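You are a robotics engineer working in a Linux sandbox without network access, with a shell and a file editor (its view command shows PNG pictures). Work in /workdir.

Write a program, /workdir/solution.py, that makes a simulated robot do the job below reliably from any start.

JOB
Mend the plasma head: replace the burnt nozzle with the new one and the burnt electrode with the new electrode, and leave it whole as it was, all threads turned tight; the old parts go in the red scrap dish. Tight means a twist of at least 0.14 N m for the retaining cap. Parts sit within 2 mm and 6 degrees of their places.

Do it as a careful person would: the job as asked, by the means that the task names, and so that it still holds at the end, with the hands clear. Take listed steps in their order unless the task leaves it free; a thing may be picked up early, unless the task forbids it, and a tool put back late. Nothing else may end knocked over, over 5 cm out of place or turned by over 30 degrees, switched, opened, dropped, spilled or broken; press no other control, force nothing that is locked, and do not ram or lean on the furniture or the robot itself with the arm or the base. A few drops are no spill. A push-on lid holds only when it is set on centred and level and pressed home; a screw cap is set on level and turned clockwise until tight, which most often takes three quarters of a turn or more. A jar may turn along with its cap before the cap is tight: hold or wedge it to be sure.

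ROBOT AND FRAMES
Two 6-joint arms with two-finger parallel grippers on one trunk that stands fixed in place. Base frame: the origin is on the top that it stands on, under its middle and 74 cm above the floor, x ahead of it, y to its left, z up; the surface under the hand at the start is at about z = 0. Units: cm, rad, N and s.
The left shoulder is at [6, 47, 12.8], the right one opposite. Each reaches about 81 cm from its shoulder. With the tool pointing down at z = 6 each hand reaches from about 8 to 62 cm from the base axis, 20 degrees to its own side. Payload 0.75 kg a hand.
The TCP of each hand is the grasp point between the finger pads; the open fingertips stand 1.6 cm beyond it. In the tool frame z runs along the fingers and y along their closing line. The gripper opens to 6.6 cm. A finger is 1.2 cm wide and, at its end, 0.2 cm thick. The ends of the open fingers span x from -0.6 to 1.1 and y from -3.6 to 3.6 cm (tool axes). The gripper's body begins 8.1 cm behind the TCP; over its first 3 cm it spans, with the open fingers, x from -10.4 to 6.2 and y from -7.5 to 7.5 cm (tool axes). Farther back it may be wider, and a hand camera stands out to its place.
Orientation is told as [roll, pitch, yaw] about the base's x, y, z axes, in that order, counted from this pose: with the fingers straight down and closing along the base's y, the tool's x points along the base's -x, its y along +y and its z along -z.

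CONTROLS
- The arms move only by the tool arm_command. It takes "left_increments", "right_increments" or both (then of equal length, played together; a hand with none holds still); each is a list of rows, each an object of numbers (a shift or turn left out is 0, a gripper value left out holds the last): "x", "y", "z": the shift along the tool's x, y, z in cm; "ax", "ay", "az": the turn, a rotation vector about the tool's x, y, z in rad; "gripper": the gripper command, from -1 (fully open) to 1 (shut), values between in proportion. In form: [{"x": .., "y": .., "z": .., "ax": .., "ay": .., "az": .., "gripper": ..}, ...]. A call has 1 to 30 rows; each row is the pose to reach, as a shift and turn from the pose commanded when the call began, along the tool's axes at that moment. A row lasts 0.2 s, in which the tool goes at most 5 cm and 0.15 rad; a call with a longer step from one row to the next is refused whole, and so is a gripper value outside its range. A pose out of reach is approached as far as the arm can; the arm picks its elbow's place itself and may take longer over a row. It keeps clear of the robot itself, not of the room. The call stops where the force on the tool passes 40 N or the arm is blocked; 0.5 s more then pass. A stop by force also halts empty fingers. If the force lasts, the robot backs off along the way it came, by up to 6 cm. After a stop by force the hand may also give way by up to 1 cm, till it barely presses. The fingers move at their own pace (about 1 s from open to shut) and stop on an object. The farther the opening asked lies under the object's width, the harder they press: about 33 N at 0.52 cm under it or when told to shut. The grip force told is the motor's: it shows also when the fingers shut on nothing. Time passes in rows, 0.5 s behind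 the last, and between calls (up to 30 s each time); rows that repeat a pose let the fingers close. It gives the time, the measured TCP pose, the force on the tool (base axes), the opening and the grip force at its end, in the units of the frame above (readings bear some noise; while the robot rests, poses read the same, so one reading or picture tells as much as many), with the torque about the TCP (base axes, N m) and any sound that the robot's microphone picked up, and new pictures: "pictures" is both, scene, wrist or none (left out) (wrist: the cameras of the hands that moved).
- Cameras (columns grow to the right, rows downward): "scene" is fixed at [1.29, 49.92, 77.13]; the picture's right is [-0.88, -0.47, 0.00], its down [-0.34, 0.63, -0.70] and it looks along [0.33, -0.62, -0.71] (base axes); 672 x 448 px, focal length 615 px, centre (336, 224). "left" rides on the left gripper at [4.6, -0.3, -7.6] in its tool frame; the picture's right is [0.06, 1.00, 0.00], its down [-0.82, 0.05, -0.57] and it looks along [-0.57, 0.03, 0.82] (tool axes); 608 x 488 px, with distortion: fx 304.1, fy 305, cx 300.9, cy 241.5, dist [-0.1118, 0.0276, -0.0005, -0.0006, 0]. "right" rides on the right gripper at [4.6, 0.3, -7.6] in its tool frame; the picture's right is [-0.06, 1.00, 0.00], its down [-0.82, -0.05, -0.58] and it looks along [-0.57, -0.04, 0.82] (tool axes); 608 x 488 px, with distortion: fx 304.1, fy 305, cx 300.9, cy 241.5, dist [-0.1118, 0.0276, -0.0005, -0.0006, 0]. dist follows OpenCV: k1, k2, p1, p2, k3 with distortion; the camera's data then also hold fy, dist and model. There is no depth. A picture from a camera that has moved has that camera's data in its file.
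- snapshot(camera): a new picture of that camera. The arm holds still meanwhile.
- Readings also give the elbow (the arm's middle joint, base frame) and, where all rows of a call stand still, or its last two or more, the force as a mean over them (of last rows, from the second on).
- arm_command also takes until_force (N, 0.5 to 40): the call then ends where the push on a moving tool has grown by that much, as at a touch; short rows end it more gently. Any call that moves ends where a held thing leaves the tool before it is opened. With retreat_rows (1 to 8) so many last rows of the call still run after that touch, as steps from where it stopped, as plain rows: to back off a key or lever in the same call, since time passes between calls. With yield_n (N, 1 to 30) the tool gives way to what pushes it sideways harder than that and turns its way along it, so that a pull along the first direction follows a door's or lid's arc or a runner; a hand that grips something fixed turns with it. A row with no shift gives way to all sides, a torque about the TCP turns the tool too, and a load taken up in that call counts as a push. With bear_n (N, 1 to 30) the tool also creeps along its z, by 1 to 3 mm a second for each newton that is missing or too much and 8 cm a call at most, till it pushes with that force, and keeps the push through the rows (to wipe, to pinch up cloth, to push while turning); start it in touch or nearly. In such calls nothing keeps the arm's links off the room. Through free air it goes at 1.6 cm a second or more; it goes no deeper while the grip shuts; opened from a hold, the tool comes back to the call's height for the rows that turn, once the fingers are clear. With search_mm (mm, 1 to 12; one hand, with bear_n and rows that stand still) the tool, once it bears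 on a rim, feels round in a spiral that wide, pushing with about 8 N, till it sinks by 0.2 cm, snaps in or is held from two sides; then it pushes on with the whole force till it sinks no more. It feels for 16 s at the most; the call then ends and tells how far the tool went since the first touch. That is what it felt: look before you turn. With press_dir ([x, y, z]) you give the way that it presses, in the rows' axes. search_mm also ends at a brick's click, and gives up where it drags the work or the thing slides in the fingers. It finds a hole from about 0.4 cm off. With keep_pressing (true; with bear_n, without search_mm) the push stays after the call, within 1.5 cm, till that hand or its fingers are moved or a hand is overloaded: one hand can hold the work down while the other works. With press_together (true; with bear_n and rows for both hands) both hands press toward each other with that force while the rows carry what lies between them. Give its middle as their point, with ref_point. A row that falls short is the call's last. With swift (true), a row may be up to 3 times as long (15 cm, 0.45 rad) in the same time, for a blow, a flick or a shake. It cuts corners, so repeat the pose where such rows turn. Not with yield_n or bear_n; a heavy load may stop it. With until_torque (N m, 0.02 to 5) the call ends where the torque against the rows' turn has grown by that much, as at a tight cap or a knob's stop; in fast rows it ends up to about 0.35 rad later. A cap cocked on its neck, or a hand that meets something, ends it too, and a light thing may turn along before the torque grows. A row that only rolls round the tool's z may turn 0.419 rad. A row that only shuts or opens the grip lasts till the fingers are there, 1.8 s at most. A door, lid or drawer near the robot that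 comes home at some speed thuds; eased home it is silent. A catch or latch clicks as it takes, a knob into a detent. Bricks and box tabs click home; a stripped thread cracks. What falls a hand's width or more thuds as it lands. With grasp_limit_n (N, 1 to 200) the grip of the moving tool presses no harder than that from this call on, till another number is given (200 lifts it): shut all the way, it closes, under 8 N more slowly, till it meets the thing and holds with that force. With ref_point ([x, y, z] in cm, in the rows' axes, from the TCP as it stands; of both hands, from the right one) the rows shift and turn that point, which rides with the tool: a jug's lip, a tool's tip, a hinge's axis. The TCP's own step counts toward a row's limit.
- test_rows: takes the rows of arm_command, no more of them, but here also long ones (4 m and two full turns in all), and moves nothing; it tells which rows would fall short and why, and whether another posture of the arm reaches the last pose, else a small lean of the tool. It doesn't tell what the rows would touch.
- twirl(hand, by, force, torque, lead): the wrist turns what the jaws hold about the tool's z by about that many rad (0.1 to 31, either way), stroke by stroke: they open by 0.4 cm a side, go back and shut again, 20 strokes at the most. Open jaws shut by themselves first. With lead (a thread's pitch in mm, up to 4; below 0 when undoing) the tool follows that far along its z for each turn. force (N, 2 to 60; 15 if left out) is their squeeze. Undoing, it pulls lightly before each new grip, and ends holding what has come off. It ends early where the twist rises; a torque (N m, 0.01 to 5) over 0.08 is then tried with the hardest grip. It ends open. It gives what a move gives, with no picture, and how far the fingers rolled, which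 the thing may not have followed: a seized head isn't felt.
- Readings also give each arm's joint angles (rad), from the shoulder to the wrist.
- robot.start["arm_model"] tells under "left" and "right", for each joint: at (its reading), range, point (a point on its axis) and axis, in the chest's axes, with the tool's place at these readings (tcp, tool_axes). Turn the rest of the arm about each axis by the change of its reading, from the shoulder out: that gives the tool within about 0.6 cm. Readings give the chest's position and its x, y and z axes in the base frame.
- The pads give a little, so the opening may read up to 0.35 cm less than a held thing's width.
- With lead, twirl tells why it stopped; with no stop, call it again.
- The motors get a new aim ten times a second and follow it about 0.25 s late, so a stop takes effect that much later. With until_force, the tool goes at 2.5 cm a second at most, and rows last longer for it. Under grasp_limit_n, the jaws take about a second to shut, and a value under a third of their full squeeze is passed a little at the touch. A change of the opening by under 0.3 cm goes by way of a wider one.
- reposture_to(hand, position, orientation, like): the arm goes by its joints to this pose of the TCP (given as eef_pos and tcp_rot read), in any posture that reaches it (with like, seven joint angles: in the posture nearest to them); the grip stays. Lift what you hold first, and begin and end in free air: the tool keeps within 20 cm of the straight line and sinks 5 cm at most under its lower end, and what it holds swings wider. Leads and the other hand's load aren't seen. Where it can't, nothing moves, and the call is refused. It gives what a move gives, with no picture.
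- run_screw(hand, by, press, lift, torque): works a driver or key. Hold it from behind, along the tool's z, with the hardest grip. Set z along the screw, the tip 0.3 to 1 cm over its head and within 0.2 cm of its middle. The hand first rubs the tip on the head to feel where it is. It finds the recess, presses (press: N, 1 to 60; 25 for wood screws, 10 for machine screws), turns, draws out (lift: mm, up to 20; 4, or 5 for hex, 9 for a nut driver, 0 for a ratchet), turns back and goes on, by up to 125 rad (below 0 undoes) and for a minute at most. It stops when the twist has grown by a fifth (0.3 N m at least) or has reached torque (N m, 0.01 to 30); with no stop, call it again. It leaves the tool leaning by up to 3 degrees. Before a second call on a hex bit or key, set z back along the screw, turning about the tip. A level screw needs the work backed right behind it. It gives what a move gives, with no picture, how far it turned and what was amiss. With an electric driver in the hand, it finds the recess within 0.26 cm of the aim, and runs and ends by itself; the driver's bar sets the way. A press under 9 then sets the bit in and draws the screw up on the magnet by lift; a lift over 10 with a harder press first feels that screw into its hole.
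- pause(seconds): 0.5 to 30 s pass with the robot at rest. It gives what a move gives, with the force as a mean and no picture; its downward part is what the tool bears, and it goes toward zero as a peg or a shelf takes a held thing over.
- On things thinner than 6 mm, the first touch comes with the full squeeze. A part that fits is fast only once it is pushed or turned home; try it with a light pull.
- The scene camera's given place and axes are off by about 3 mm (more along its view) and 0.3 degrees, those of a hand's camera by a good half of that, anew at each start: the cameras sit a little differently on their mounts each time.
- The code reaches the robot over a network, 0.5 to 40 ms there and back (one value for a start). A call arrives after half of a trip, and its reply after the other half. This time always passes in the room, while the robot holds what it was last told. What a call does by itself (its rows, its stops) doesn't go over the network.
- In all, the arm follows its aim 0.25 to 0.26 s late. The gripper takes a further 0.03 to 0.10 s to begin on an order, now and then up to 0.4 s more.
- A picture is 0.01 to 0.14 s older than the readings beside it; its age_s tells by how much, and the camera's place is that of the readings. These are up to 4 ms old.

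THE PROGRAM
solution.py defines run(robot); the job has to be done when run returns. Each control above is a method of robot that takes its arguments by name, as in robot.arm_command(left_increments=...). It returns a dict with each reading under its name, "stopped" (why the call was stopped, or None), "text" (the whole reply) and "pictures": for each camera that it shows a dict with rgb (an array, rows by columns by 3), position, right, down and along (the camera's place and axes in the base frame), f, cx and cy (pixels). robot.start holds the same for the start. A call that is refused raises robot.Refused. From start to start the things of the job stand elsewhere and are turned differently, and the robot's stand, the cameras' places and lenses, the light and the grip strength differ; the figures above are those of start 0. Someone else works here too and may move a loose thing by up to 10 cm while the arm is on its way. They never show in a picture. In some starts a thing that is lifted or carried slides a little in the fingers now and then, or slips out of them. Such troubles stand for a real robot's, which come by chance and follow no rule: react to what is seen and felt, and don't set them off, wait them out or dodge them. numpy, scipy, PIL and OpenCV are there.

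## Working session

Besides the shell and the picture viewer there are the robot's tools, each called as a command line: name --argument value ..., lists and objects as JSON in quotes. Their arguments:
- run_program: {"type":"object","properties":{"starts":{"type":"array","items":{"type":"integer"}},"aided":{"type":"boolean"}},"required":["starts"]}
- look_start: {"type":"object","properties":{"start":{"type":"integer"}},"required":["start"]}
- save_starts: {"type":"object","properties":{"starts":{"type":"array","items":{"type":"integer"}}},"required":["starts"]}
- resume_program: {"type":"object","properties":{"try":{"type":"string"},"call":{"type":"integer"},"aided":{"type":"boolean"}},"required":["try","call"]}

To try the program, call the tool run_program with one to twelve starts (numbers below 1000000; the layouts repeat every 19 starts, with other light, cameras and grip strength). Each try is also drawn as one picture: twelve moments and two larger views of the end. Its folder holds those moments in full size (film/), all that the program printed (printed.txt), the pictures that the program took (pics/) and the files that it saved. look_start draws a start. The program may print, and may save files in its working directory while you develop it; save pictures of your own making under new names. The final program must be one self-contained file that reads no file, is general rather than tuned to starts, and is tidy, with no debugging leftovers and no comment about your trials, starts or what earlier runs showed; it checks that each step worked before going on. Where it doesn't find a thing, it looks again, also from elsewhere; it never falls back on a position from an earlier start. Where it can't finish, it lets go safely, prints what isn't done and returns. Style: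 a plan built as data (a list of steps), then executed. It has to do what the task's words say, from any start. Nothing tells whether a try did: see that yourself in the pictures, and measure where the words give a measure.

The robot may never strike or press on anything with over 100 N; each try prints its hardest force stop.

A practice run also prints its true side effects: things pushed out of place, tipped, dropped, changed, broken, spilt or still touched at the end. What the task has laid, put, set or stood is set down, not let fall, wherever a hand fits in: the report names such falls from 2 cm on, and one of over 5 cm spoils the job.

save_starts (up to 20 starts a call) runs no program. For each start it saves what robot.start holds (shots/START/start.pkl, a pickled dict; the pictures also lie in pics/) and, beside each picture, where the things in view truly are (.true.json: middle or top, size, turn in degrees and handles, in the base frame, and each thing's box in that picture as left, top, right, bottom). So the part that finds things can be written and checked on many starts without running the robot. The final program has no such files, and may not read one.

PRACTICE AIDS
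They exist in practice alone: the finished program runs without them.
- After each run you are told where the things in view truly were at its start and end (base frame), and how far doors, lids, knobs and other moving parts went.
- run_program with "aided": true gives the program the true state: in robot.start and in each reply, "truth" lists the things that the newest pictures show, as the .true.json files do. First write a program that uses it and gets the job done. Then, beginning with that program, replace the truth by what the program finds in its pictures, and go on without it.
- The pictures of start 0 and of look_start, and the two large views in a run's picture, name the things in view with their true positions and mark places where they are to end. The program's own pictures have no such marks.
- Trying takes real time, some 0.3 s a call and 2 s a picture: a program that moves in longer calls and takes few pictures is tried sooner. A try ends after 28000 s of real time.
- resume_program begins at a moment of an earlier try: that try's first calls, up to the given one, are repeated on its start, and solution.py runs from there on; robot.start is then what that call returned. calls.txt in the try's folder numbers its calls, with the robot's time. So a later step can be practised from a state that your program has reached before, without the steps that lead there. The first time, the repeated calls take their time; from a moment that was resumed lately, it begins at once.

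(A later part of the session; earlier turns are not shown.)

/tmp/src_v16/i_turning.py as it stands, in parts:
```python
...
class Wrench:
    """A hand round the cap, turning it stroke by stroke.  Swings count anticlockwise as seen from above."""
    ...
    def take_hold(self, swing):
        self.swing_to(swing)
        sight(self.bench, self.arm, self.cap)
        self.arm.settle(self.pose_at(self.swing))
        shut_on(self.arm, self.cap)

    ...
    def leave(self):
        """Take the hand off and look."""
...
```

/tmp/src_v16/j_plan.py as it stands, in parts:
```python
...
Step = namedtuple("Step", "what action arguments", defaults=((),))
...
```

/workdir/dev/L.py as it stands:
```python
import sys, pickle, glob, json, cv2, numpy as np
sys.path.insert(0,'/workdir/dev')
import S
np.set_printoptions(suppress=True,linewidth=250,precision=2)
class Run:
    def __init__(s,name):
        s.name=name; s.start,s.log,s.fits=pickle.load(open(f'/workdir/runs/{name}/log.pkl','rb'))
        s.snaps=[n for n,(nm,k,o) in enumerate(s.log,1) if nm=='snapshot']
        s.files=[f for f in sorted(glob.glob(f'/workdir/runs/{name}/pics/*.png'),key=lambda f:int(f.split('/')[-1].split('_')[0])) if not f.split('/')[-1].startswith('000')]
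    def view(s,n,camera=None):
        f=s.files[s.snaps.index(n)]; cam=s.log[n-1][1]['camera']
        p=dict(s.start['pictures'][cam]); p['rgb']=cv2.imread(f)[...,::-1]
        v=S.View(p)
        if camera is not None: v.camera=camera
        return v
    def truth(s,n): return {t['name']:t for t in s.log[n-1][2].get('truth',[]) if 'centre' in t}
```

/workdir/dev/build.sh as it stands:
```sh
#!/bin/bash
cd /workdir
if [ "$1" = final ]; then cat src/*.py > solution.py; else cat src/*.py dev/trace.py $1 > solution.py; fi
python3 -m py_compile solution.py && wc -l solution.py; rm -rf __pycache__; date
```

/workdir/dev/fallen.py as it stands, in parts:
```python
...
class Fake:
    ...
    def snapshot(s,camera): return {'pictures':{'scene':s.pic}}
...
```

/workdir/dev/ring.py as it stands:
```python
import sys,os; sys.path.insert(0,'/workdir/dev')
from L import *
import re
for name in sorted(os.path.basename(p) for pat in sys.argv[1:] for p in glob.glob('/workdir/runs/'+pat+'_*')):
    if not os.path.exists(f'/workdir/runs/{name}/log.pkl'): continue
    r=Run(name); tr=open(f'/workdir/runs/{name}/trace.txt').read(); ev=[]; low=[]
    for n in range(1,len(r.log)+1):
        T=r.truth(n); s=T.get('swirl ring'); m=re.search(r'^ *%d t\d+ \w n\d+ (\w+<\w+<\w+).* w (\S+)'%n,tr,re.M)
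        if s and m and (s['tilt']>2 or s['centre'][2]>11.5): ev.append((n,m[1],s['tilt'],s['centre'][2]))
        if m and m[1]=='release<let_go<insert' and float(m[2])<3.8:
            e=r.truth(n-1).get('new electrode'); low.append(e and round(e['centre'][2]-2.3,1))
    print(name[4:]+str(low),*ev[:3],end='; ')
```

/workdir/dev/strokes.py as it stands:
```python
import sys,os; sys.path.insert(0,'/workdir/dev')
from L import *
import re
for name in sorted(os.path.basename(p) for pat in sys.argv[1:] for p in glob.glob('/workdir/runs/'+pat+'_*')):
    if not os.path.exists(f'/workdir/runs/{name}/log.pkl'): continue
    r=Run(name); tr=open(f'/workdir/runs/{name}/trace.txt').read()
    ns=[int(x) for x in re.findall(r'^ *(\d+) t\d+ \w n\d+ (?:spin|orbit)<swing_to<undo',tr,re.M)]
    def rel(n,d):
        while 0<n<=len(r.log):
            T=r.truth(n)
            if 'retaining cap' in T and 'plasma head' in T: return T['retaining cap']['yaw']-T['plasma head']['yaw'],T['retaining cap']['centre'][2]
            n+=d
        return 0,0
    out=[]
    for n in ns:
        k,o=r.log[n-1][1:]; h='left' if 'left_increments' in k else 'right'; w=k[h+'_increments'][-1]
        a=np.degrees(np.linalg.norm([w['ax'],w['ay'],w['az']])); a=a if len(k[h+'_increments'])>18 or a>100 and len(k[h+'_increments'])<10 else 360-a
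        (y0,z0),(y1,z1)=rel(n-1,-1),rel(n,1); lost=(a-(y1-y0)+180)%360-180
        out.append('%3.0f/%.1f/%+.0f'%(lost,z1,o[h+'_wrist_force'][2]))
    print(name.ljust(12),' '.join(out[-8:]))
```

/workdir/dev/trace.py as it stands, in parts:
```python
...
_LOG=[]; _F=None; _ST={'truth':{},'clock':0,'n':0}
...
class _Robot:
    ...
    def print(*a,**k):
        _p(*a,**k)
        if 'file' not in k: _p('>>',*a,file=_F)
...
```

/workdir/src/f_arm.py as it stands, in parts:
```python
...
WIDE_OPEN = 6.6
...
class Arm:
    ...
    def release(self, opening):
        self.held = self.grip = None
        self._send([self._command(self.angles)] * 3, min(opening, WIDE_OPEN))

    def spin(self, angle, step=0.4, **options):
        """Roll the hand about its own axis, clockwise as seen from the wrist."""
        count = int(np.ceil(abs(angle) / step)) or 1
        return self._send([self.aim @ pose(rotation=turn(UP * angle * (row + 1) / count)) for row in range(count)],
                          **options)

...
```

run_program --starts '[31,26,24,32,38,39,40,41,42,43,44,45]' --aided true

```text
start 31: the program ran to its end; ended at 494 s after 338 calls; force stops 0; side effects: none; picture: runs/020_start31/film.png
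truly, at the start (base frame, cm): plasma head middle [38.1, -0.9, 5.6], turned -58.0 degrees; new electrode middle [32.2, -24.0, 2.8], turned -173.0 degrees; new nozzle middle [24.7, 0.5, 2.0], turned 24.0 degrees; retaining cap middle [38.1, -0.9, 12.3], turned -58.0 degrees; burnt nozzle middle [38.1, -0.9, 13.9], turned -58.0 degrees; red scrap dish top [25.9, 18.6, 0.4], turned -110.0 degrees; red scrap dish middle [25.9, 18.6, 1.4], turned -110.0 degrees; green spares tray middle [35.2, -25.0, 1.2], turned -94.0 degrees; head leaflet middle [58.3, -4.8, 13.3], turned -90.0 degrees; die spring middle [12.0, 3.0, 1.1], turned -85.0 degrees; insulating bush middle [22.0, 39.0, 1.3], turned -94.0 degrees
truly, at the end (base frame, cm): plasma head middle [38.1, -0.9, 5.6], turned -58.0 degrees; new nozzle middle [38.1, -0.8, 13.9], turned 10.0 degrees; retaining cap middle [38.1, -0.9, 12.3], turned 1.0 degrees; burnt nozzle middle [27.5, 16.3, 2.4], turned -55.0 degrees; burnt electrode middle [25.1, 19.5, 2.7], turned -58.0 degrees; insulating bush middle [22.0, 39.0, 1.3], turned -94.0 degrees; green spares tray middle [35.2, -25.0, 1.2], turned -94.0 degrees; red scrap dish middle [25.9, 18.6, 1.4], turned -110.0 degrees
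The head is mended.

start 26: the program ran to its end; ended at 411 s after 299 calls; force stops 0; side effects: none; picture: runs/020_start26/film.png
truly, at the start (base frame, cm): plasma head middle [35.4, 7.9, 5.6], turned -146.0 degrees; new electrode middle [37.8, -17.2, 2.8], turned 6.0 degrees; new nozzle middle [28.1, -18.5, 2.5], turned -138.0 degrees; retaining cap middle [35.4, 7.9, 12.3], turned -146.0 degrees; burnt nozzle middle [35.4, 7.9, 13.9], turned -146.0 degrees; red scrap dish top [24.0, 27.0, 0.4], turned -95.0 degrees; green spares tray middle [34.9, -14.4, 1.2], turned -122.0 degrees; red scrap dish middle [24.0, 27.0, 1.4], turned -95.0 degrees; die spring middle [12.0, 13.0, 1.1], turned -85.0 degrees; head leaflet middle [59.6, 14.5, 13.3], turned -89.0 degrees; insulating bush middle [22.0, 49.0, 1.3], turned -94.0 degrees
truly, at the end (base frame, cm): plasma head middle [35.4, 7.9, 5.6], turned -146.0 degrees; new nozzle middle [35.4, 7.9, 13.9], turned -93.0 degrees; retaining cap middle [35.4, 7.9, 12.3], turned -101.0 degrees; burnt nozzle middle [26.0, 24.9, 2.4], turned -141.0 degrees; burnt electrode middle [23.1, 28.1, 2.7], turned -141.0 degrees; red scrap dish top [24.0, 27.0, 0.4], turned -95.0 degrees; insulating bush middle [22.0, 49.0, 1.3], turned -94.0 degrees; red scrap dish middle [24.0, 27.0, 1.4], turned -95.0 degrees; green spares tray middle [34.9, -14.4, 1.2], turned -122.0 degrees; head leaflet middle [59.6, 14.5, 13.3], turned -89.0 degrees; die spring middle [12.0, 13.0, 1.1], turned -85.0 degrees
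Trying to put the burnt nozzle in the dish: the burnt nozzle has slipped out of the fingers.
Trying to put the burnt electrode in the dish: the burnt electrode has slipped out of the fingers.
The head is mended.

start 24: the program ran to its end; ended at 391 s after 273 calls; force stops 0; side effects: none; picture: runs/020_start24/film.png
truly, at the start (base frame, cm): plasma head middle [35.6, -0.6, 5.6], turned -62.0 degrees; new electrode middle [20.1, -10.4, 2.3], turned -133.0 degrees; new nozzle middle [29.6, -22.8, 2.5], turned -17.0 degrees; retaining cap middle [35.6, -0.6, 12.3], turned -62.0 degrees; burnt nozzle middle [35.6, -0.6, 13.9], turned -62.0 degrees; red scrap dish top [25.2, 19.2, 0.4], turned -81.0 degrees; red scrap dish middle [25.2, 19.2, 1.4], turned -81.0 degrees; green spares tray middle [25.8, -26.5, 1.2], turned -61.0 degrees; head leaflet middle [59.0, -0.5, 13.3], turned -89.0 degrees; die spring middle [12.0, 3.0, 1.1], turned -85.0 degrees; die spring middle [10.0, -31.0, 1.1], turned -99.0 degrees; insulating bush middle [22.0, 39.0, 1.3], turned -94.0 degrees
truly, at the end (base frame, cm): plasma head middle [35.6, -0.6, 5.6], turned -62.0 degrees; swirl ring middle [35.6, -0.6, 11.4], turned -63.0 degrees; new electrode middle [35.6, -0.6, 12.3], turned -157.0 degrees; new nozzle middle [35.6, -0.6, 13.9], turned -10.0 degrees; retaining cap middle [35.6, -0.6, 12.3], turned 128.0 degrees; burnt nozzle middle [27.0, 16.8, 2.4], turned -58.0 degrees; burnt electrode middle [24.3, 20.3, 2.7], turned -58.0 degrees; red scrap dish top [25.2, 19.2, 0.4], turned -81.0 degrees; insulating bush middle [22.0, 39.0, 1.3], turned -94.0 degrees; green spares tray middle [25.8, -26.5, 1.2], turned -61.0 degrees; die spring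 middle [10.0, -31.0, 1.1], turned -99.0 degrees; red scrap dish middle [25.2, 19.2, 1.4], turned -81.0 degrees
The head is mended.

start 32: the program ran to its end; ended at 384 s after 273 calls; force stops 0; side effects: none; picture: runs/020_start32/film.png
truly, at the start (base frame, cm): plasma head middle [39.0, 7.4, 5.6], turned -41.0 degrees; new electrode middle [34.5, -20.4, 2.8], turned -148.0 degrees; new nozzle middle [16.7, -8.2, 2.0], turned 0.0 degrees; retaining cap middle [39.0, 7.4, 12.3], turned -41.0 degrees; burnt nozzle middle [39.0, 7.4, 13.9], turned -41.0 degrees; red scrap dish top [26.8, 26.3, 0.4], turned -84.0 degrees; red scrap dish middle [26.8, 26.3, 1.4], turned -84.0 degrees; green spares tray middle [28.7, -17.8, 1.2], turned -86.0 degrees; head leaflet middle [60.0, 10.2, 13.3], turned -91.0 degrees; die spring middle [10.0, -21.0, 1.1], turned -99.0 degrees; insulating bush middle [22.0, 49.0, 1.3], turned -94.0 degrees
truly, at the end (base frame, cm): plasma head middle [39.0, 7.4, 5.6], turned -41.0 degrees; new nozzle middle [39.0, 7.4, 13.9], turned 51.0 degrees; retaining cap middle [39.0, 7.4, 12.3], turned 15.0 degrees; burnt nozzle middle [29.1, 24.3, 2.4], turned -36.0 degrees; burnt electrode middle [26.0, 27.3, 2.7], turned -35.0 degrees; red scrap dish top [26.8, 26.3, 0.4], turned -84.0 degrees; insulating bush middle [22.0, 49.0, 1.3], turned -94.0 degrees; red scrap dish middle [26.8, 26.3, 1.4], turned -84.0 degrees; green spares tray middle [28.7, -17.8, 1.2], turned -86.0 degrees; die spring middle [10.0, -21.0, 1.1], turned -99.0 degrees
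The head is mended.

start 38: the program ran to its end; ended at 511 s after 338 calls; force stops 0; side effects: none; picture: runs/020_start38/film.png
truly, at the start (base frame, cm): plasma head middle [30.6, -2.8, 5.6], turned -59.0 degrees; new electrode middle [34.3, -27.9, 2.8], turned -148.0 degrees; new nozzle middle [20.1, -20.7, 2.0], turned 42.0 degrees; retaining cap middle [30.6, -2.8, 12.3], turned -59.0 degrees; burnt nozzle middle [30.6, -2.8, 13.9], turned -59.0 degrees; red scrap dish top [30.1, 19.6, 0.4], turned -83.0 degrees; head leaflet middle [51.6, 8.1, 13.3], turned -92.0 degrees; red scrap dish middle [30.1, 19.6, 1.4], turned -83.0 degrees; green spares tray middle [36.2, -28.0, 1.2], turned -94.0 degrees; die spring middle [12.0, 3.0, 1.1], turned -85.0 degrees; die spring middle [10.0, -31.0, 1.1], turned -99.0 degrees; insulating bush middle [22.0, 39.0, 1.3], turned -94.0 degrees
truly, at the end (base frame, cm): plasma head middle [30.6, -2.8, 5.6], turned -59.0 degrees; new nozzle middle [30.6, -2.8, 13.9], turned 68.0 degrees; retaining cap middle [30.6, -2.8, 12.3], turned 3.0 degrees; burnt nozzle middle [31.8, 17.1, 2.4], turned -42.0 degrees; burnt electrode middle [29.1, 20.8, 2.7], turned -42.0 degrees; red scrap dish top [30.1, 19.6, 0.4], turned -83.0 degrees; insulating bush middle [22.0, 39.0, 1.3], turned -94.0 degrees; green spares tray middle [36.2, -28.0, 1.2], turned -94.0 degrees; die spring middle [10.0, -31.0, 1.1], turned -99.0 degrees; red scrap dish middle [30.1, 19.6, 1.4], turned -83.0 degrees
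Trying to put the burnt electrode in the dish: the burnt electrode has slipped out of the fingers.
Trying to put the new nozzle on: the new nozzle has slipped out of the fingers.
The head is mended.

start 39: the program ran to its end; ended at 412 s after 301 calls; force stops 0; side effects: none; picture: runs/020_start39/film.png
truly, at the start (base frame, cm): plasma head middle [36.8, 7.8, 5.6], turned -86.0 degrees; new electrode middle [21.7, -26.0, 2.3], turned 176.0 degrees; new nozzle middle [15.5, -23.2, 2.0], turned -142.0 degrees; retaining cap middle [36.8, 7.8, 12.3], turned -86.0 degrees; burnt nozzle middle [36.8, 7.8, 13.9], turned -86.0 degrees; red scrap dish top [28.5, 27.7, 0.4], turned -63.0 degrees; green spares tray middle [33.9, -13.4, 1.2], turned -91.0 degrees; die spring middle [12.0, 13.0, 1.1], turned -85.0 degrees; red scrap dish middle [28.5, 27.7, 1.4], turned -63.0 degrees; head leaflet middle [59.4, 10.9, 13.3], turned -86.0 degrees
truly, at the end (base frame, cm): plasma head middle [36.8, 7.8, 5.6], turned -86.0 degrees; new nozzle middle [36.8, 7.8, 13.9], turned -109.0 degrees; retaining cap middle [36.8, 7.8, 12.3], turned -26.0 degrees; burnt nozzle middle [30.6, 25.7, 2.4], turned -76.0 degrees; burnt electrode middle [27.3, 28.9, 2.7], turned -81.0 degrees; red scrap dish top [28.5, 27.7, 0.4], turned -63.0 degrees; insulating bush middle [22.0, 49.0, 1.3], turned -94.0 degrees; red scrap dish middle [28.5, 27.7, 1.4], turned -63.0 degrees; green spares tray middle [33.9, -13.4, 1.2], turned -91.0 degrees
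Trying to put the burnt electrode in the dish: the burnt electrode has slipped out of the fingers.
The head is mended.

start 40: the program ran to its end; ended at 384 s after 268 calls; force stops 0; side effects: none; picture: runs/020_start40/film.png
truly, at the start (base frame, cm): plasma head middle [25.9, 4.6, 5.6], turned -94.0 degrees; new electrode middle [10.7, -10.7, 2.3], turned 169.0 degrees; new nozzle middle [31.3, -21.0, 2.5], turned -85.0 degrees; retaining cap middle [25.9, 4.6, 12.3], turned -94.0 degrees; burnt nozzle middle [25.9, 4.6, 13.9], turned -94.0 degrees; red scrap dish top [25.6, 29.4, 0.4], turned -80.0 degrees; green spares tray middle [33.2, -15.2, 1.2], turned -95.0 degrees; red scrap dish middle [25.6, 29.4, 1.4], turned -80.0 degrees; head leaflet middle [56.5, 16.8, 13.3], turned -96.0 degrees; die spring middle [12.0, 13.0, 1.1], turned -85.0 degrees; die spring middle [10.0, -21.0, 1.1], turned -99.0 degrees; insulating bush middle [22.0, 49.0, 1.3], turned -94.0 degrees
truly, at the end (base frame, cm): plasma head middle [25.9, 4.6, 5.6], turned -94.0 degrees; new nozzle middle [25.9, 4.6, 13.9], turned -60.0 degrees; retaining cap middle [25.9, 4.6, 12.3], turned -33.0 degrees; burnt nozzle middle [27.7, 27.6, 2.4], turned -65.0 degrees; burnt electrode middle [24.5, 30.3, 2.7], turned -70.0 degrees; red scrap dish top [25.6, 29.4, 0.4], turned -80.0 degrees; insulating bush middle [22.0, 49.0, 1.3], turned -94.0 degrees; red scrap dish middle [25.6, 29.4, 1.4], turned -80.0 degrees; green spares tray middle [33.2, -15.2, 1.2], turned -95.0 degrees; head leaflet middle [56.5, 16.8, 13.3], turned -96.0 degrees; die spring middle [10.0, -21.0, 1.1], turned -99.0 degrees
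Trying to unscrew the cap: the head has been moved.
The head is mended.

start 41: the program ran to its end; ended at 378 s after 266 calls; force stops 0; side effects: none; picture: runs/020_start41/film.png
truly, at the start (base frame, cm): plasma head middle [35.9, 8.3, 5.6], turned -121.0 degrees; new electrode middle [13.8, -22.7, 2.3], turned -17.0 degrees; new nozzle middle [14.0, 8.3, 2.0], turned 67.0 degrees; retaining cap middle [35.9, 8.3, 12.3], turned -121.0 degrees; burnt nozzle middle [35.9, 8.3, 13.9], turned -121.0 degrees; red scrap dish top [36.5, 30.3, 0.4], turned -86.0 degrees; red scrap dish middle [36.5, 30.3, 1.4], turned -86.0 degrees; green spares tray middle [38.2, -16.1, 1.2], turned -109.0 degrees; head leaflet middle [61.0, 7.0, 13.3], turned -90.0 degrees; insulating bush middle [22.0, 49.0, 1.3], turned -94.0 degrees
truly, at the end (base frame, cm): plasma head middle [35.9, 8.3, 5.6], turned -121.0 degrees; new nozzle middle [35.9, 8.3, 13.9], turned -1.0 degrees; retaining cap middle [35.9, 8.3, 12.3], turned -78.0 degrees; burnt nozzle middle [38.9, 29.0, 2.4], turned -101.0 degrees; burnt electrode middle [35.2, 31.0, 2.7], turned -100.0 degrees; red scrap dish top [36.5, 30.3, 0.4], turned -86.0 degrees; insulating bush middle [22.0, 49.0, 1.3], turned -94.0 degrees; red scrap dish middle [36.5, 30.3, 1.4], turned -86.0 degrees; green spares tray middle [38.2, -16.1, 1.2], turned -109.0 degrees
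The head is mended.

start 42: the program ran to its end; ended at 375 s after 258 calls; force stops 0; side effects: none; picture: runs/020_start42/film.png
truly, at the start (base frame, cm): plasma head middle [33.8, 10.4, 5.6], turned -103.0 degrees; new electrode middle [38.4, -20.7, 2.8], turned 72.0 degrees; new nozzle middle [9.0, -8.3, 2.0], turned -101.0 degrees; retaining cap middle [33.8, 10.4, 12.3], turned -103.0 degrees; burnt nozzle middle [33.8, 10.4, 13.9], turned -103.0 degrees; red scrap dish top [31.6, 27.5, 0.4], turned -99.0 degrees; red scrap dish middle [31.6, 27.5, 1.4], turned -99.0 degrees; green spares tray middle [34.0, -16.2, 1.2], turned -120.0 degrees; head leaflet middle [60.7, 10.7, 13.3], turned -91.0 degrees; die spring middle [10.0, -21.0, 1.1], turned -99.0 degrees; die spring middle [12.0, 13.0, 1.1], turned -85.0 degrees
truly, at the end (base frame, cm): plasma head middle [33.8, 10.4, 5.6], turned -103.0 degrees; new nozzle middle [33.8, 10.3, 13.9], turned 177.0 degrees; retaining cap middle [33.8, 10.4, 12.3], turned -43.0 degrees; burnt nozzle middle [33.9, 25.8, 2.4], turned -85.0 degrees; burnt electrode middle [30.5, 28.3, 2.7], turned -88.0 degrees; red scrap dish top [31.6, 27.5, 0.4], turned -99.0 degrees; red scrap dish middle [31.6, 27.5, 1.4], turned -99.0 degrees; green spares tray middle [34.0, -16.2, 1.2], turned -120.0 degrees; die spring middle [10.0, -21.0, 1.1], turned -99.0 degrees
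The head is mended.

start 43: the program ran to its end; ended at 372 s after 265 calls; force stops 0; side effects: none; picture: runs/020_start43/film.png
truly, at the start (base frame, cm): plasma head middle [35.6, -0.6, 5.6], turned -62.0 degrees; new electrode middle [20.1, -10.4, 2.3], turned -133.0 degrees; new nozzle middle [29.6, -22.8, 2.5], turned -17.0 degrees; retaining cap middle [35.6, -0.6, 12.3], turned -62.0 degrees; burnt nozzle middle [35.6, -0.6, 13.9], turned -62.0 degrees; red scrap dish top [25.2, 19.2, 0.4], turned -81.0 degrees; red scrap dish middle [25.2, 19.2, 1.4], turned -81.0 degrees; green spares tray middle [25.8, -26.5, 1.2], turned -61.0 degrees; head leaflet middle [59.0, -0.5, 13.3], turned -89.0 degrees; die spring middle [12.0, 3.0, 1.1], turned -85.0 degrees; insulating bush middle [22.0, 39.0, 1.3], turned -94.0 degrees
truly, at the end (base frame, cm): plasma head middle [35.5, -0.6, 5.6], turned -61.0 degrees; swirl ring middle [35.5, -0.6, 11.4], turned -65.0 degrees; new nozzle middle [35.5, -0.6, 13.9], turned -14.0 degrees; retaining cap middle [35.5, -0.6, 12.3], turned -4.0 degrees; burnt nozzle middle [26.3, 16.3, 2.4], turned -59.0 degrees; burnt electrode middle [24.5, 20.3, 2.7], turned -57.0 degrees; red scrap dish top [25.2, 19.2, 0.4], turned -81.0 degrees; insulating bush middle [22.0, 39.0, 1.3], turned -94.0 degrees; green spares tray middle [25.8, -26.5, 1.2], turned -61.0 degrees; red scrap dish middle [25.2, 19.2, 1.4], turned -81.0 degrees
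The head is mended.

start 44: the program ran to its end; ended at 387 s after 279 calls; force stops 0; side effects: none; picture: runs/020_start44/film.png
truly, at the start (base frame, cm): plasma head middle [40.6, 11.0, 5.6], turned -79.0 degrees; new electrode middle [20.1, -8.0, 2.3], turned -51.0 degrees; new nozzle middle [31.0, -29.9, 2.0], turned -94.0 degrees; retaining cap middle [40.6, 11.0, 12.3], turned -79.0 degrees; burnt nozzle middle [40.6, 11.0, 13.9], turned -79.0 degrees; red scrap dish top [24.3, 13.4, 0.4], turned -4.0 degrees; green spares tray middle [34.4, -13.0, 1.2], turned -81.0 degrees; red scrap dish middle [24.3, 13.4, 1.4], turned -4.0 degrees; die spring middle [12.0, 13.0, 1.1], turned -85.0 degrees; head leaflet middle [59.6, 4.7, 13.3], turned -88.0 degrees; die spring middle [10.0, -21.0, 1.1], turned -99.0 degrees; insulating bush middle [22.0, 49.0, 1.3], turned -94.0 degrees
truly, at the end (base frame, cm): plasma head middle [40.6, 11.0, 5.6], turned -79.0 degrees; new nozzle middle [40.6, 11.0, 13.9], turned -13.0 degrees; retaining cap middle [40.6, 11.0, 12.3], turned -20.0 degrees; burnt nozzle middle [25.7, 11.0, 2.4], turned -96.0 degrees; burnt electrode middle [23.6, 14.8, 2.7], turned -95.0 degrees; red scrap dish top [24.3, 13.4, 0.4], turned -4.0 degrees; insulating bush middle [22.0, 49.0, 1.3], turned -94.0 degrees; die spring middle [10.0, -21.0, 1.1], turned -99.0 degrees; green spares tray middle [34.4, -13.0, 1.2], turned -81.0 degrees; red scrap dish middle [24.3, 13.4, 1.4], turned -4.0 degrees
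The head is mended.

start 45: the program ran to its end; ended at 387 s after 275 calls; force stops 0; side effects: none; picture: runs/020_start45/film.png
truly, at the start (base frame, cm): plasma head middle [35.4, 7.9, 5.6], turned -146.0 degrees; new electrode middle [37.8, -17.2, 2.8], turned 6.0 degrees; new nozzle middle [28.1, -18.5, 2.5], turned -138.0 degrees; retaining cap middle [35.4, 7.9, 12.3], turned -146.0 degrees; burnt nozzle middle [35.4, 7.9, 13.9], turned -146.0 degrees; red scrap dish top [24.0, 27.0, 0.4], turned -95.0 degrees; green spares tray middle [34.9, -14.4, 1.2], turned -122.0 degrees; red scrap dish middle [24.0, 27.0, 1.4], turned -95.0 degrees; die spring middle [12.0, 13.0, 1.1], turned -85.0 degrees; head leaflet middle [59.6, 14.5, 13.3], turned -89.0 degrees; insulating bush middle [22.0, 49.0, 1.3], turned -94.0 degrees
truly, at the end (base frame, cm): plasma head middle [35.4, 7.9, 5.6], turned -146.0 degrees; new nozzle middle [35.4, 7.9, 13.9], turned -108.0 degrees; retaining cap middle [35.4, 7.9, 12.3], turned -87.0 degrees; burnt nozzle middle [25.9, 25.3, 2.4], turned -141.0 degrees; burnt electrode middle [23.2, 27.9, 2.7], turned -140.0 degrees; red scrap dish top [24.0, 27.0, 0.4], turned -95.0 degrees; insulating bush middle [22.0, 49.0, 1.3], turned -94.0 degrees; red scrap dish middle [24.0, 27.0, 1.4], turned -95.0 degrees; green spares tray middle [34.9, -14.4, 1.2], turned -122.0 degrees; head leaflet middle [59.6, 14.5, 13.3], turned -89.0 degrees
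The head is mended.
```

```bash
cd /workdir && python3 dev/ring.py 020; echo; python3 dev/strokes.py 020; grep -H ">> Trying" runs/020_*/trace.txt | cut -c1-160; for s in 31 26 24 32 38 39 40 41 42 43 44 45; do echo -n "$s: "; grep -h "meets_twist" runs/020_start$s/trace.txt | grep -E "spin|orbit" | tail -2 | sed -E 's/.*Tz (\S+) w \S+(.*)/\1 \2/' | cut -c1-110 | tr '\n' '|'; echo; done
```

```text
start24[10.8]; start26[10.7]; start31[10.7]; start32[10.7]; start38[10.9]; start39[10.8]; start40[10.5]; start41[10.9]; start42[10.5]; start43[11.0] (86, 'move<lift<pick_up', 3, 11.7); start44[10.7]; start45[10.4]; 
020_start24    0/12.4/+9   2/12.5/+5   0/12.6/-3   1/12.7/-1
020_start26    0/12.4/+6   1/12.5/+0   0/12.6/-4   0/12.7/+1
020_start31    0/12.4/-1   1/12.4/-0   2/12.5/+0   1/12.5/+0   1/12.6/+0   2/12.6/-0  -0/12.7/+0   0/12.7/+4
020_start32    4/12.4/+1   1/12.5/+1   1/12.6/+5   1/12.7/+0
020_start38    1/12.4/-0   1/12.5/+0   1/12.6/+0   1/12.7/+0
020_start39    1/12.4/+0   1/12.5/+0   1/12.6/-1   1/12.7/+6
020_start40    1/12.4/+2   2/12.5/+6   0/12.6/+0   1/12.7/-0
020_start41    0/12.4/+2   0/12.5/+2  -0/12.6/+3   1/12.7/+1
020_start42    1/12.4/+4   2/12.5/+0   1/12.6/+0   1/12.7/+0
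020_start43    1/12.4/+2   1/12.5/+0   2/12.6/+4   1/12.7/+0
020_start44    1/12.4/+2   1/12.5/+5   0/12.6/-1   1/12.7/-1
020_start45    0/12.4/+1   2/12.5/+2   0/12.6/+8   1/12.7/+4
runs/020_start26/trace.txt:>> Trying to put the burnt nozzle in the dish: the burnt nozzle has slipped out of the fingers.
runs/020_start26/trace.txt:>> Trying to put the burnt electrode in the dish: the burnt electrode has slipped out of the fingers.
runs/020_start38/trace.txt:>> Trying to put the burnt electrode in the dish: the burnt electrode has slipped out of the fingers.
runs/020_start38/trace.txt:>> Trying to put the new nozzle on: the new nozzle has slipped out of the fingers.
runs/020_start39/trace.txt:>> Trying to put the burnt electrode in the dish: the burnt electrode has slipped out of the fingers.
runs/020_start40/trace.txt:>> Trying to unscrew the cap: the head has been moved.
31: 0.0 |-0.24  stopped in row 3 (right hand): the torque grew by the amount asked; the commanded pose is now the measu|
26: 0.0 |-0.27  stopped in row 3 (left hand): the torque grew by the amount asked; the commanded pose is now the measur|
24: -0.01 |-0.28  stopped in row 3 (right hand): the torque grew by the amount asked; the commanded pose is now the measu|
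32: 0.01 |-0.32  stopped in row 3 (left hand): the torque grew by the amount asked; the commanded pose is now the measur|
38: -0.01 |-0.33  stopped in row 3 (right hand): the torque grew by the amount asked; the commanded pose is now the measu|
39: 0.0 |-0.27  stopped in row 3 (left hand): the torque grew by the amount asked; the commanded pose is now the measur|
40: -0.05 |-0.29  stopped in row 3 (left hand): the torque grew by the amount asked; the commanded pose is now the measur|
41: 0.01 |-0.28  stopped in row 3 (left hand): the torque grew by the amount asked; the commanded pose is now the measur|
42: -0.05 |-0.29  stopped in row 3 (left hand): the torque grew by the amount asked; the commanded pose is now the measur|
43: -0.01 |-0.31  stopped in row 3 (right hand): the torque grew by the amount asked; the commanded pose is now the measu|
44: 0.0 |-0.29  stopped in row 3 (left hand): the torque grew by the amount asked; the commanded pose is now the measur|
45: -0.02 |-0.3  stopped in row 3 (left hand): the torque grew by the amount asked; the commanded pose is now the measure|
```

View /workdir/runs/020_start24/film.png

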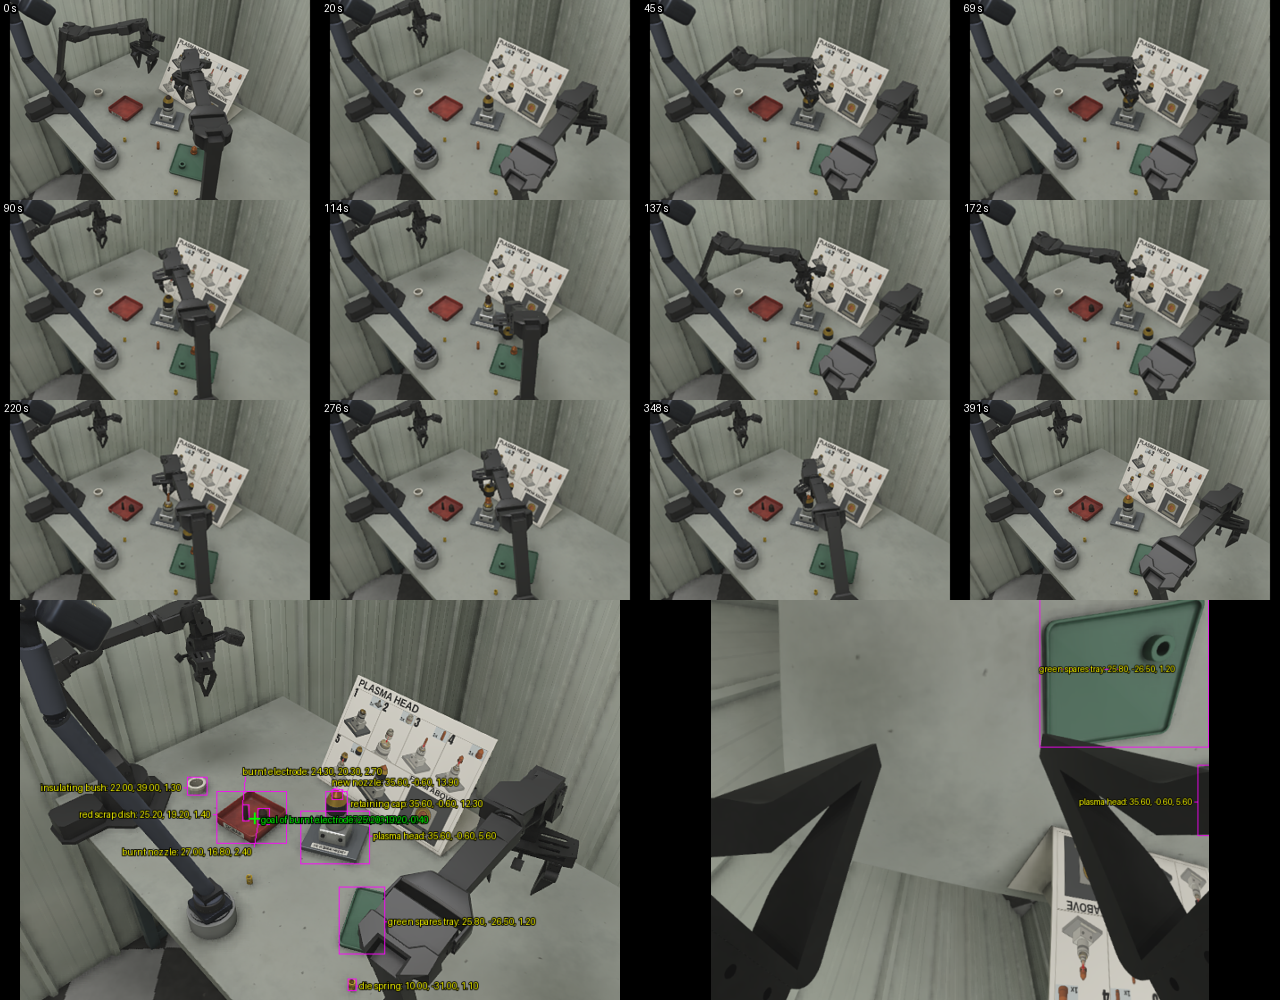

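```bash
cd /workdir && for s in 26 38 39; do echo "=== $s"; grep -n -B4 -A9 ">> Trying" runs/020_start$s/trace.txt | grep -v "fit see_head\|fit fitted" | cut -c1-210; done
```

```text
=== 26
126- 75 t114 l n1 move<settle<close_in<pick_up [35.85  7.52 15.02] F [9.6, -14.1, 3.6] Tz 0.06 w 4.8
127- 76 t116 l n5 shut<shut_on<grasp<pick_up [35.86  7.52 14.93] F [-3.3, 3.9, 0.2] Tz -0.01 w 2.49
128- 77 t117 l n5 move<lift<pick_up<fetch [35.86  7.55 16.24] F [-1.0, 2.0, -6.8] Tz 0.01 w 2.48
129- 78 t119 l n5 move<lift<pick_up<fetch [35.9   7.42 18.48] F [5.3, -6.7, 3.6] Tz 0.01 w 0.0 stopped in row 5 (left hand): the held thing left the tool; the commanded pose is now the measured one
130:>> Trying to put the burnt nozzle in the dish: the burnt nozzle has slipped out of the fingers.
131- 79 t120 l n3 release<withdraw<recover<carry_out [35.9   7.46 18.51] F [0.1, 0.5, -6.1] Tz -0.03 w 2.01
132- 80 t122 l n4 move<withdraw<recover<carry_out [35.8   7.52 23.44] F [-10.9, 14.1, -8.6] Tz 0.01 w 2.01
133- 82 t124 l n4 move<travel<stand_off<look_at_head [33.19 11.   22.88] F [9.0, -10.4, 5.1] Tz -0.05 w 6.58
134- 83 snapshot left 
138-   seated burnt nozzle True [-0.03  0.01 11.94] tilt 0.2 find_again<recover
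139-== put the burnt nozzle in the dish
--
197-115 t165 l n1 move<settle<close_in<pick_up [35.87  7.54 14.83] F [4.7, -6.6, 3.6] Tz -0.03 w 3.56
198-116 t166 l n5 shut<shut_on<grasp<pick_up [35.88  7.52 14.98] F [-5.1, 7.1, -0.6] Tz 0.03 w 1.25
199-117 t168 l n5 move<lift<pick_up<fetch [35.96  7.46 16.45] F [-2.7, 2.7, -5.3] Tz -0.03 w 0.88
200-118 t169 l n5 move<lift<pick_up<fetch [35.98  7.36 17.19] F [5.2, -8.8, 3.8] Tz 0.02 w 0.03 stopped in row 3 (left hand): the held thing left the tool; the commanded pose is now the measured one
201:>> Trying to put the burnt electrode in the dish: the burnt electrode has slipped out of the fingers.
202-119 t170 l n3 release<withdraw<recover<carry_out [36.    7.37 17.23] F [3.8, -4.6, -2.2] Tz 0.01 w 2.01
203-120 t171 l n4 move<withdraw<recover<carry_out [36.04  7.5  21.85] F [-8.1, 11.4, -7.2] Tz 0.01 w 2.01
204-122 t173 l n4 move<travel<stand_off<look_at_head [33.11 11.11 22.57] F [8.7, -10.5, 5.8] Tz 0.0 w 6.59
205-123 snapshot left sr[35.5,7.8,11.4]/0 be[35.5,7.8,12.3]/0
207-      fit _rough_head<see_head 0.87/307 at [35.71  7.77 -0.08] tilt 0.3 moved [ 0.    0.   -0.06]
=== 38
177-108 t163 l n1 move<settle<close_in<pick_up [29.81 -3.6  15.55] F [1.9, -4.7, 4.7] Tz 0.0 w 3.52
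178-109 t164 l n5 shut<shut_on<grasp<pick_up [29.8  -3.52 15.47] F [-2.4, 6.2, -0.4] Tz -0.03 w 1.2
179-110 t166 l n5 move<lift<pick_up<fetch [29.77 -3.48 16.7 ] F [-4.4, 8.6, -6.3] Tz 0.0 w 1.19
180-111 t168 l n6 move<lift<pick_up<fetch [29.9  -3.49 18.86] F [5.2, -9.1, 5.4] Tz -0.02 w 0.0 stopped in row 6 (left hand): the held thing left the tool; the commanded pose is now the measured one
181:>> Trying to put the burnt electrode in the dish: the burnt electrode has slipped out of the fingers.
182-112 t169 l n3 release<withdraw<recover<carry_out [29.86 -3.54 19.09] F [7.9, -13.1, 3.6] Tz 0.01 w 1.98
183-113 t170 l n4 move<withdraw<recover<carry_out [29.74 -3.37 24.19] F [-8.4, 17.6, -9.6] Tz 0.02 w 1.98
184-115 t175 l n18 move<travel<go_home<make_way [32.03 44.92 26.55] F [-5.7, -1.2, -5.2] Tz 0.03 w 6.57
185-116 t179 r n15 move<travel<stand_off<look_at_head [27.82 -7.02 23.05] F [-4.0, -9.0, -4.4] Tz -0.05 w 6.62
186-117 snapshot right 
190-   seated burnt electrode True [ 0.    0.01 10.05] tilt 0.5 find_again<recover
--
293-180 t261 r n5 shut<shut_on<grasp<pick_up [ 19.97 -20.12   3.09] F [2.1, 2.5, -0.8] Tz -0.02 w 2.43
294-181 t263 r n5 move<lift<pick_up<fetch [ 19.99 -20.05   4.37] F [1.6, -0.2, -8.8] Tz -0.02 w 2.45
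295-182 t264 r n4 move<lift<pick_up<fetch [ 20.   -20.01   6.12] F [-0.2, 1.5, -6.8] Tz -0.04 w 2.45
296-183 t266 r n16 move<travel<bring<fit_part [ 20.32 -19.57  22.25] F [5.0, 5.4, 4.0] Tz 0.03 w 0.03 heard: thud stopped in row 9 (right hand): the held thing left the tool; the commanded pose is now the measu
297:>> Trying to put the new nozzle on: the new nozzle has slipped out of the fingers.
298-185 t269 r n4 move<travel<stand_off<_look_round [ 18.36 -23.24  23.2 ] F [2.0, 7.9, 2.9] Tz -0.02 w 6.58
299-186 snapshot right nn[32.8,-30.8,1.8]/97
300-      spot new nozzle 0.78/166 middle [ 32.61 -30.45   1.36] axis [ 0.9   0.41 -0.12] TRUE ([32.8, -30.8, 1.8], 97, -70.0) 1.3s
301-== put the new nozzle on
302-187 t273 r n12 move<travel<go_home<make_way [ 32.06 -44.92  26.03] F [-6.4, 0.1, -3.4] Tz 0.0 w 6.58
303-188 snapshot scene 
304-189 t281 r n14 move<travel<approach<pick_up [ 32.7  -30.33   9.28] F [0.7, -0.3, 4.0] Tz -0.01 w 3.8
305-190 snapshot right 
306-      spot new nozzle 0.81/158 middle [ 32.66 -30.61   1.68] axis [ 0.91  0.4  -0.12] TRUE ([32.8, -30.8, 1.8], 97, -70.0) 1.6s
=== 39
176-109 t156 l n1 move<settle<close_in<pick_up [36.8   7.22 14.86] F [0.6, -0.6, 3.0] Tz 0.03 w 3.44
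177-110 t157 l n5 shut<shut_on<grasp<pick_up [36.8   7.24 14.72] F [5.6, -7.6, 1.0] Tz -0.02 w 1.2
178-111 t159 l n5 move<lift<pick_up<fetch [36.85  7.27 16.03] F [2.3, -4.0, -3.8] Tz 0.01 w 1.19
179-112 t162 l n6 move<lift<pick_up<fetch [36.78  7.07 18.83] F [-0.4, 0.0, 0.1] Tz -0.04 w 0.01 stopped in row 6 (left hand): the held thing left the tool; the commanded pose is now the measured one
180:>> Trying to put the burnt electrode in the dish: the burnt electrode has slipped out of the fingers.
181-113 t163 l n3 release<withdraw<recover<carry_out [36.78  7.03 18.88] F [3.1, -2.8, -1.7] Tz -0.01 w 1.98
182-114 t164 l n4 move<withdraw<recover<carry_out [36.82  6.95 24.1 ] F [-11.8, 14.7, -9.2] Tz 0.01 w 1.98
183-116 t166 l n4 move<travel<stand_off<look_at_head [34.08 10.71 22.87] F [8.2, -12.4, 4.9] Tz 0.05 w 6.63
184-117 snapshot left 
188-   seated burnt electrode True [ 0.    0.   10.08] tilt 0.2 find_again<recover
189-== put the burnt electrode in the dish
```

```bash
cd /workdir && cat > dev/x_measure.py <<'E'

_plan2 = make_plan
def _measure(bench):
    w = Wrench(bench); arm = w.arm
    def truth():
        o = bench.robot._r.snapshot(camera=arm.side); T = {t['name']: t for t in o.get('truth', []) if 'centre' in t}
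        return T['retaining cap'].get('turn'), T['plasma head'].get('turn')
    for way, name in ((1, 'tighter'), (-1, 'looser')):
        w.take_hold(0.0); out = []
        for k in range(9):
            arm.spin(way * 0.02); tz = _LOG[-1][2][arm.side + '_ft_torque'][2]
            out.append('%.2f:%s' % (tz, truth()[0]))
            if abs(tz) > 0.33: break
        arm.release(WIDE_OPEN)
        print(name, *out, 'head', truth()[1])
    w.leave()
def make_plan(bench):
    p = _plan2(bench)
    return p[:-1] + [Step('measure', _measure)] + p[-1:]
E
dev/build.sh dev/x_measure.py
```

```text
1860 solution.py
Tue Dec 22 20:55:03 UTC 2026
```

run_program --starts '[46,47,50]' --aided true

```text
start 46: the program ran to its end; ended at 447 s after 349 calls; force stops 0; side effects: none; picture: runs/021_start46/film.png
truly, at the start (base frame, cm): plasma head middle [37.9, -2.5, 5.6], turned -96.0 degrees; new electrode middle [26.6, -17.8, 2.8], turned 123.0 degrees; new nozzle middle [25.7, -31.2, 2.5], turned -88.0 degrees; retaining cap middle [37.9, -2.5, 12.3], turned -96.0 degrees; burnt nozzle middle [37.9, -2.5, 13.9], turned -96.0 degrees; red scrap dish top [28.7, 21.2, 0.4], turned -99.0 degrees; red scrap dish middle [28.7, 21.2, 1.4], turned -99.0 degrees; green spares tray middle [24.2, -26.4, 1.2], turned -61.0 degrees; head leaflet middle [60.1, -5.4, 13.3], turned -85.0 degrees; die spring middle [12.0, 3.0, 1.1], turned -85.0 degrees; die spring middle [10.0, -31.0, 1.1], turned -99.0 degrees; insulating bush middle [22.0, 39.0, 1.3], turned -94.0 degrees
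truly, at the end (base frame, cm): plasma head middle [38.0, -2.9, 5.6], turned -98.0 degrees; swirl ring middle [38.1, -2.9, 11.4], turned -95.0 degrees; new electrode middle [38.1, -2.9, 12.3], turned 123.0 degrees; new nozzle middle [38.1, -2.9, 13.9], turned -69.0 degrees; retaining cap middle [38.0, -2.9, 12.3], turned -43.0 degrees; burnt nozzle middle [30.4, 18.7, 2.4], turned -91.0 degrees; burnt electrode middle [27.8, 22.4, 2.7], turned -88.0 degrees; red scrap dish top [28.7, 21.2, 0.4], turned -99.0 degrees; green spares tray middle [24.2, -26.4, 1.2], turned -61.0 degrees; red scrap dish middle [28.7, 21.2, 1.4], turned -99.0 degrees; die spring middle [10.0, -31.0, 1.1], turned -99.0 degrees
tighter 0.24:None 0.52:None head None
looser -0.21:None -0.33:None -0.24:None -0.27:None -0.32:None -0.33:None -0.29:None -0.23:None -0.19:None head None
The head is mended.

start 47: the program ran to its end; ended at 384 s after 297 calls; force stops 0; side effects: none; picture: runs/021_start47/film.png
truly, at the start (base frame, cm): plasma head middle [24.2, -1.7, 5.6], turned -73.0 degrees; new electrode middle [27.0, -28.4, 2.8], turned -28.0 degrees; new nozzle middle [37.6, -23.3, 2.5], turned -71.0 degrees; retaining cap middle [24.2, -1.7, 12.3], turned -73.0 degrees; burnt nozzle middle [24.2, -1.7, 13.9], turned -73.0 degrees; red scrap dish top [33.8, 21.3, 0.4], turned -116.0 degrees; red scrap dish middle [33.8, 21.3, 1.4], turned -116.0 degrees; green spares tray middle [34.1, -27.8, 1.2], turned -115.0 degrees; head leaflet middle [59.0, -2.6, 13.3], turned -93.0 degrees; die spring middle [12.0, 3.0, 1.1], turned -85.0 degrees; insulating bush middle [22.0, 39.0, 1.3], turned -94.0 degrees
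truly, at the end (base frame, cm): plasma head middle [24.2, -1.7, 5.6], turned -73.0 degrees; new nozzle middle [24.2, -1.7, 13.9], turned -37.0 degrees; retaining cap middle [24.2, -1.7, 12.3], turned -6.0 degrees; burnt nozzle middle [35.9, 19.3, 2.4], turned -52.0 degrees; burnt electrode middle [32.6, 22.2, 2.7], turned -48.0 degrees; red scrap dish top [33.8, 21.3, 0.4], turned -116.0 degrees; insulating bush middle [22.0, 39.0, 1.3], turned -94.0 degrees; green spares tray middle [34.1, -27.8, 1.2], turned -115.0 degrees; red scrap dish middle [33.8, 21.3, 1.4], turned -116.0 degrees
Trying to put the burnt nozzle in the dish: the burnt nozzle is not where it was.
tighter 0.26:None 0.24:None 0.27:None 0.34:None head None
looser -0.23:None -0.25:None -0.26:None -0.27:None -0.29:None -0.30:None -0.27:None -0.23:None -0.23:None head None
The head is mended.

start 50: the program ran to its end; ended at 387 s after 304 calls; force stops 0; side effects: none; picture: runs/021_start50/film.png
truly, at the start (base frame, cm): plasma head middle [38.1, -0.9, 5.6], turned -58.0 degrees; new electrode middle [32.2, -24.0, 2.8], turned -173.0 degrees; new nozzle middle [24.7, 0.5, 2.0], turned 24.0 degrees; retaining cap middle [38.1, -0.9, 12.3], turned -58.0 degrees; burnt nozzle middle [38.1, -0.9, 13.9], turned -58.0 degrees; red scrap dish top [25.9, 18.6, 0.4], turned -110.0 degrees; red scrap dish middle [25.9, 18.6, 1.4], turned -110.0 degrees; green spares tray middle [35.2, -25.0, 1.2], turned -94.0 degrees; head leaflet middle [58.3, -4.8, 13.3], turned -90.0 degrees; die spring middle [12.0, 3.0, 1.1], turned -85.0 degrees; insulating bush middle [22.0, 39.0, 1.3], turned -94.0 degrees; die spring middle [10.0, -31.0, 1.1], turned -99.0 degrees
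truly, at the end (base frame, cm): plasma head middle [38.1, -0.9, 5.6], turned -58.0 degrees; swirl ring middle [38.1, -0.9, 11.4], turned -56.0 degrees; new nozzle middle [38.1, -0.9, 13.9], turned 10.0 degrees; retaining cap middle [38.1, -0.9, 12.3], turned -25.0 degrees; burnt nozzle middle [27.7, 16.2, 2.4], turned -57.0 degrees; burnt electrode middle [25.2, 19.9, 2.7], turned -57.0 degrees; red scrap dish top [25.9, 18.6, 0.4], turned -110.0 degrees; insulating bush middle [22.0, 39.0, 1.3], turned -94.0 degrees; green spares tray middle [35.2, -25.0, 1.2], turned -94.0 degrees; die spring middle [10.0, -31.0, 1.1], turned -99.0 degrees; red scrap dish middle [25.9, 18.6, 1.4], turned -110.0 degrees
tighter 0.11:None 0.17:None 0.30:None 0.38:None head None
looser -0.24:None -0.32:None -0.31:None -0.35:None head None
The head is mended.
```

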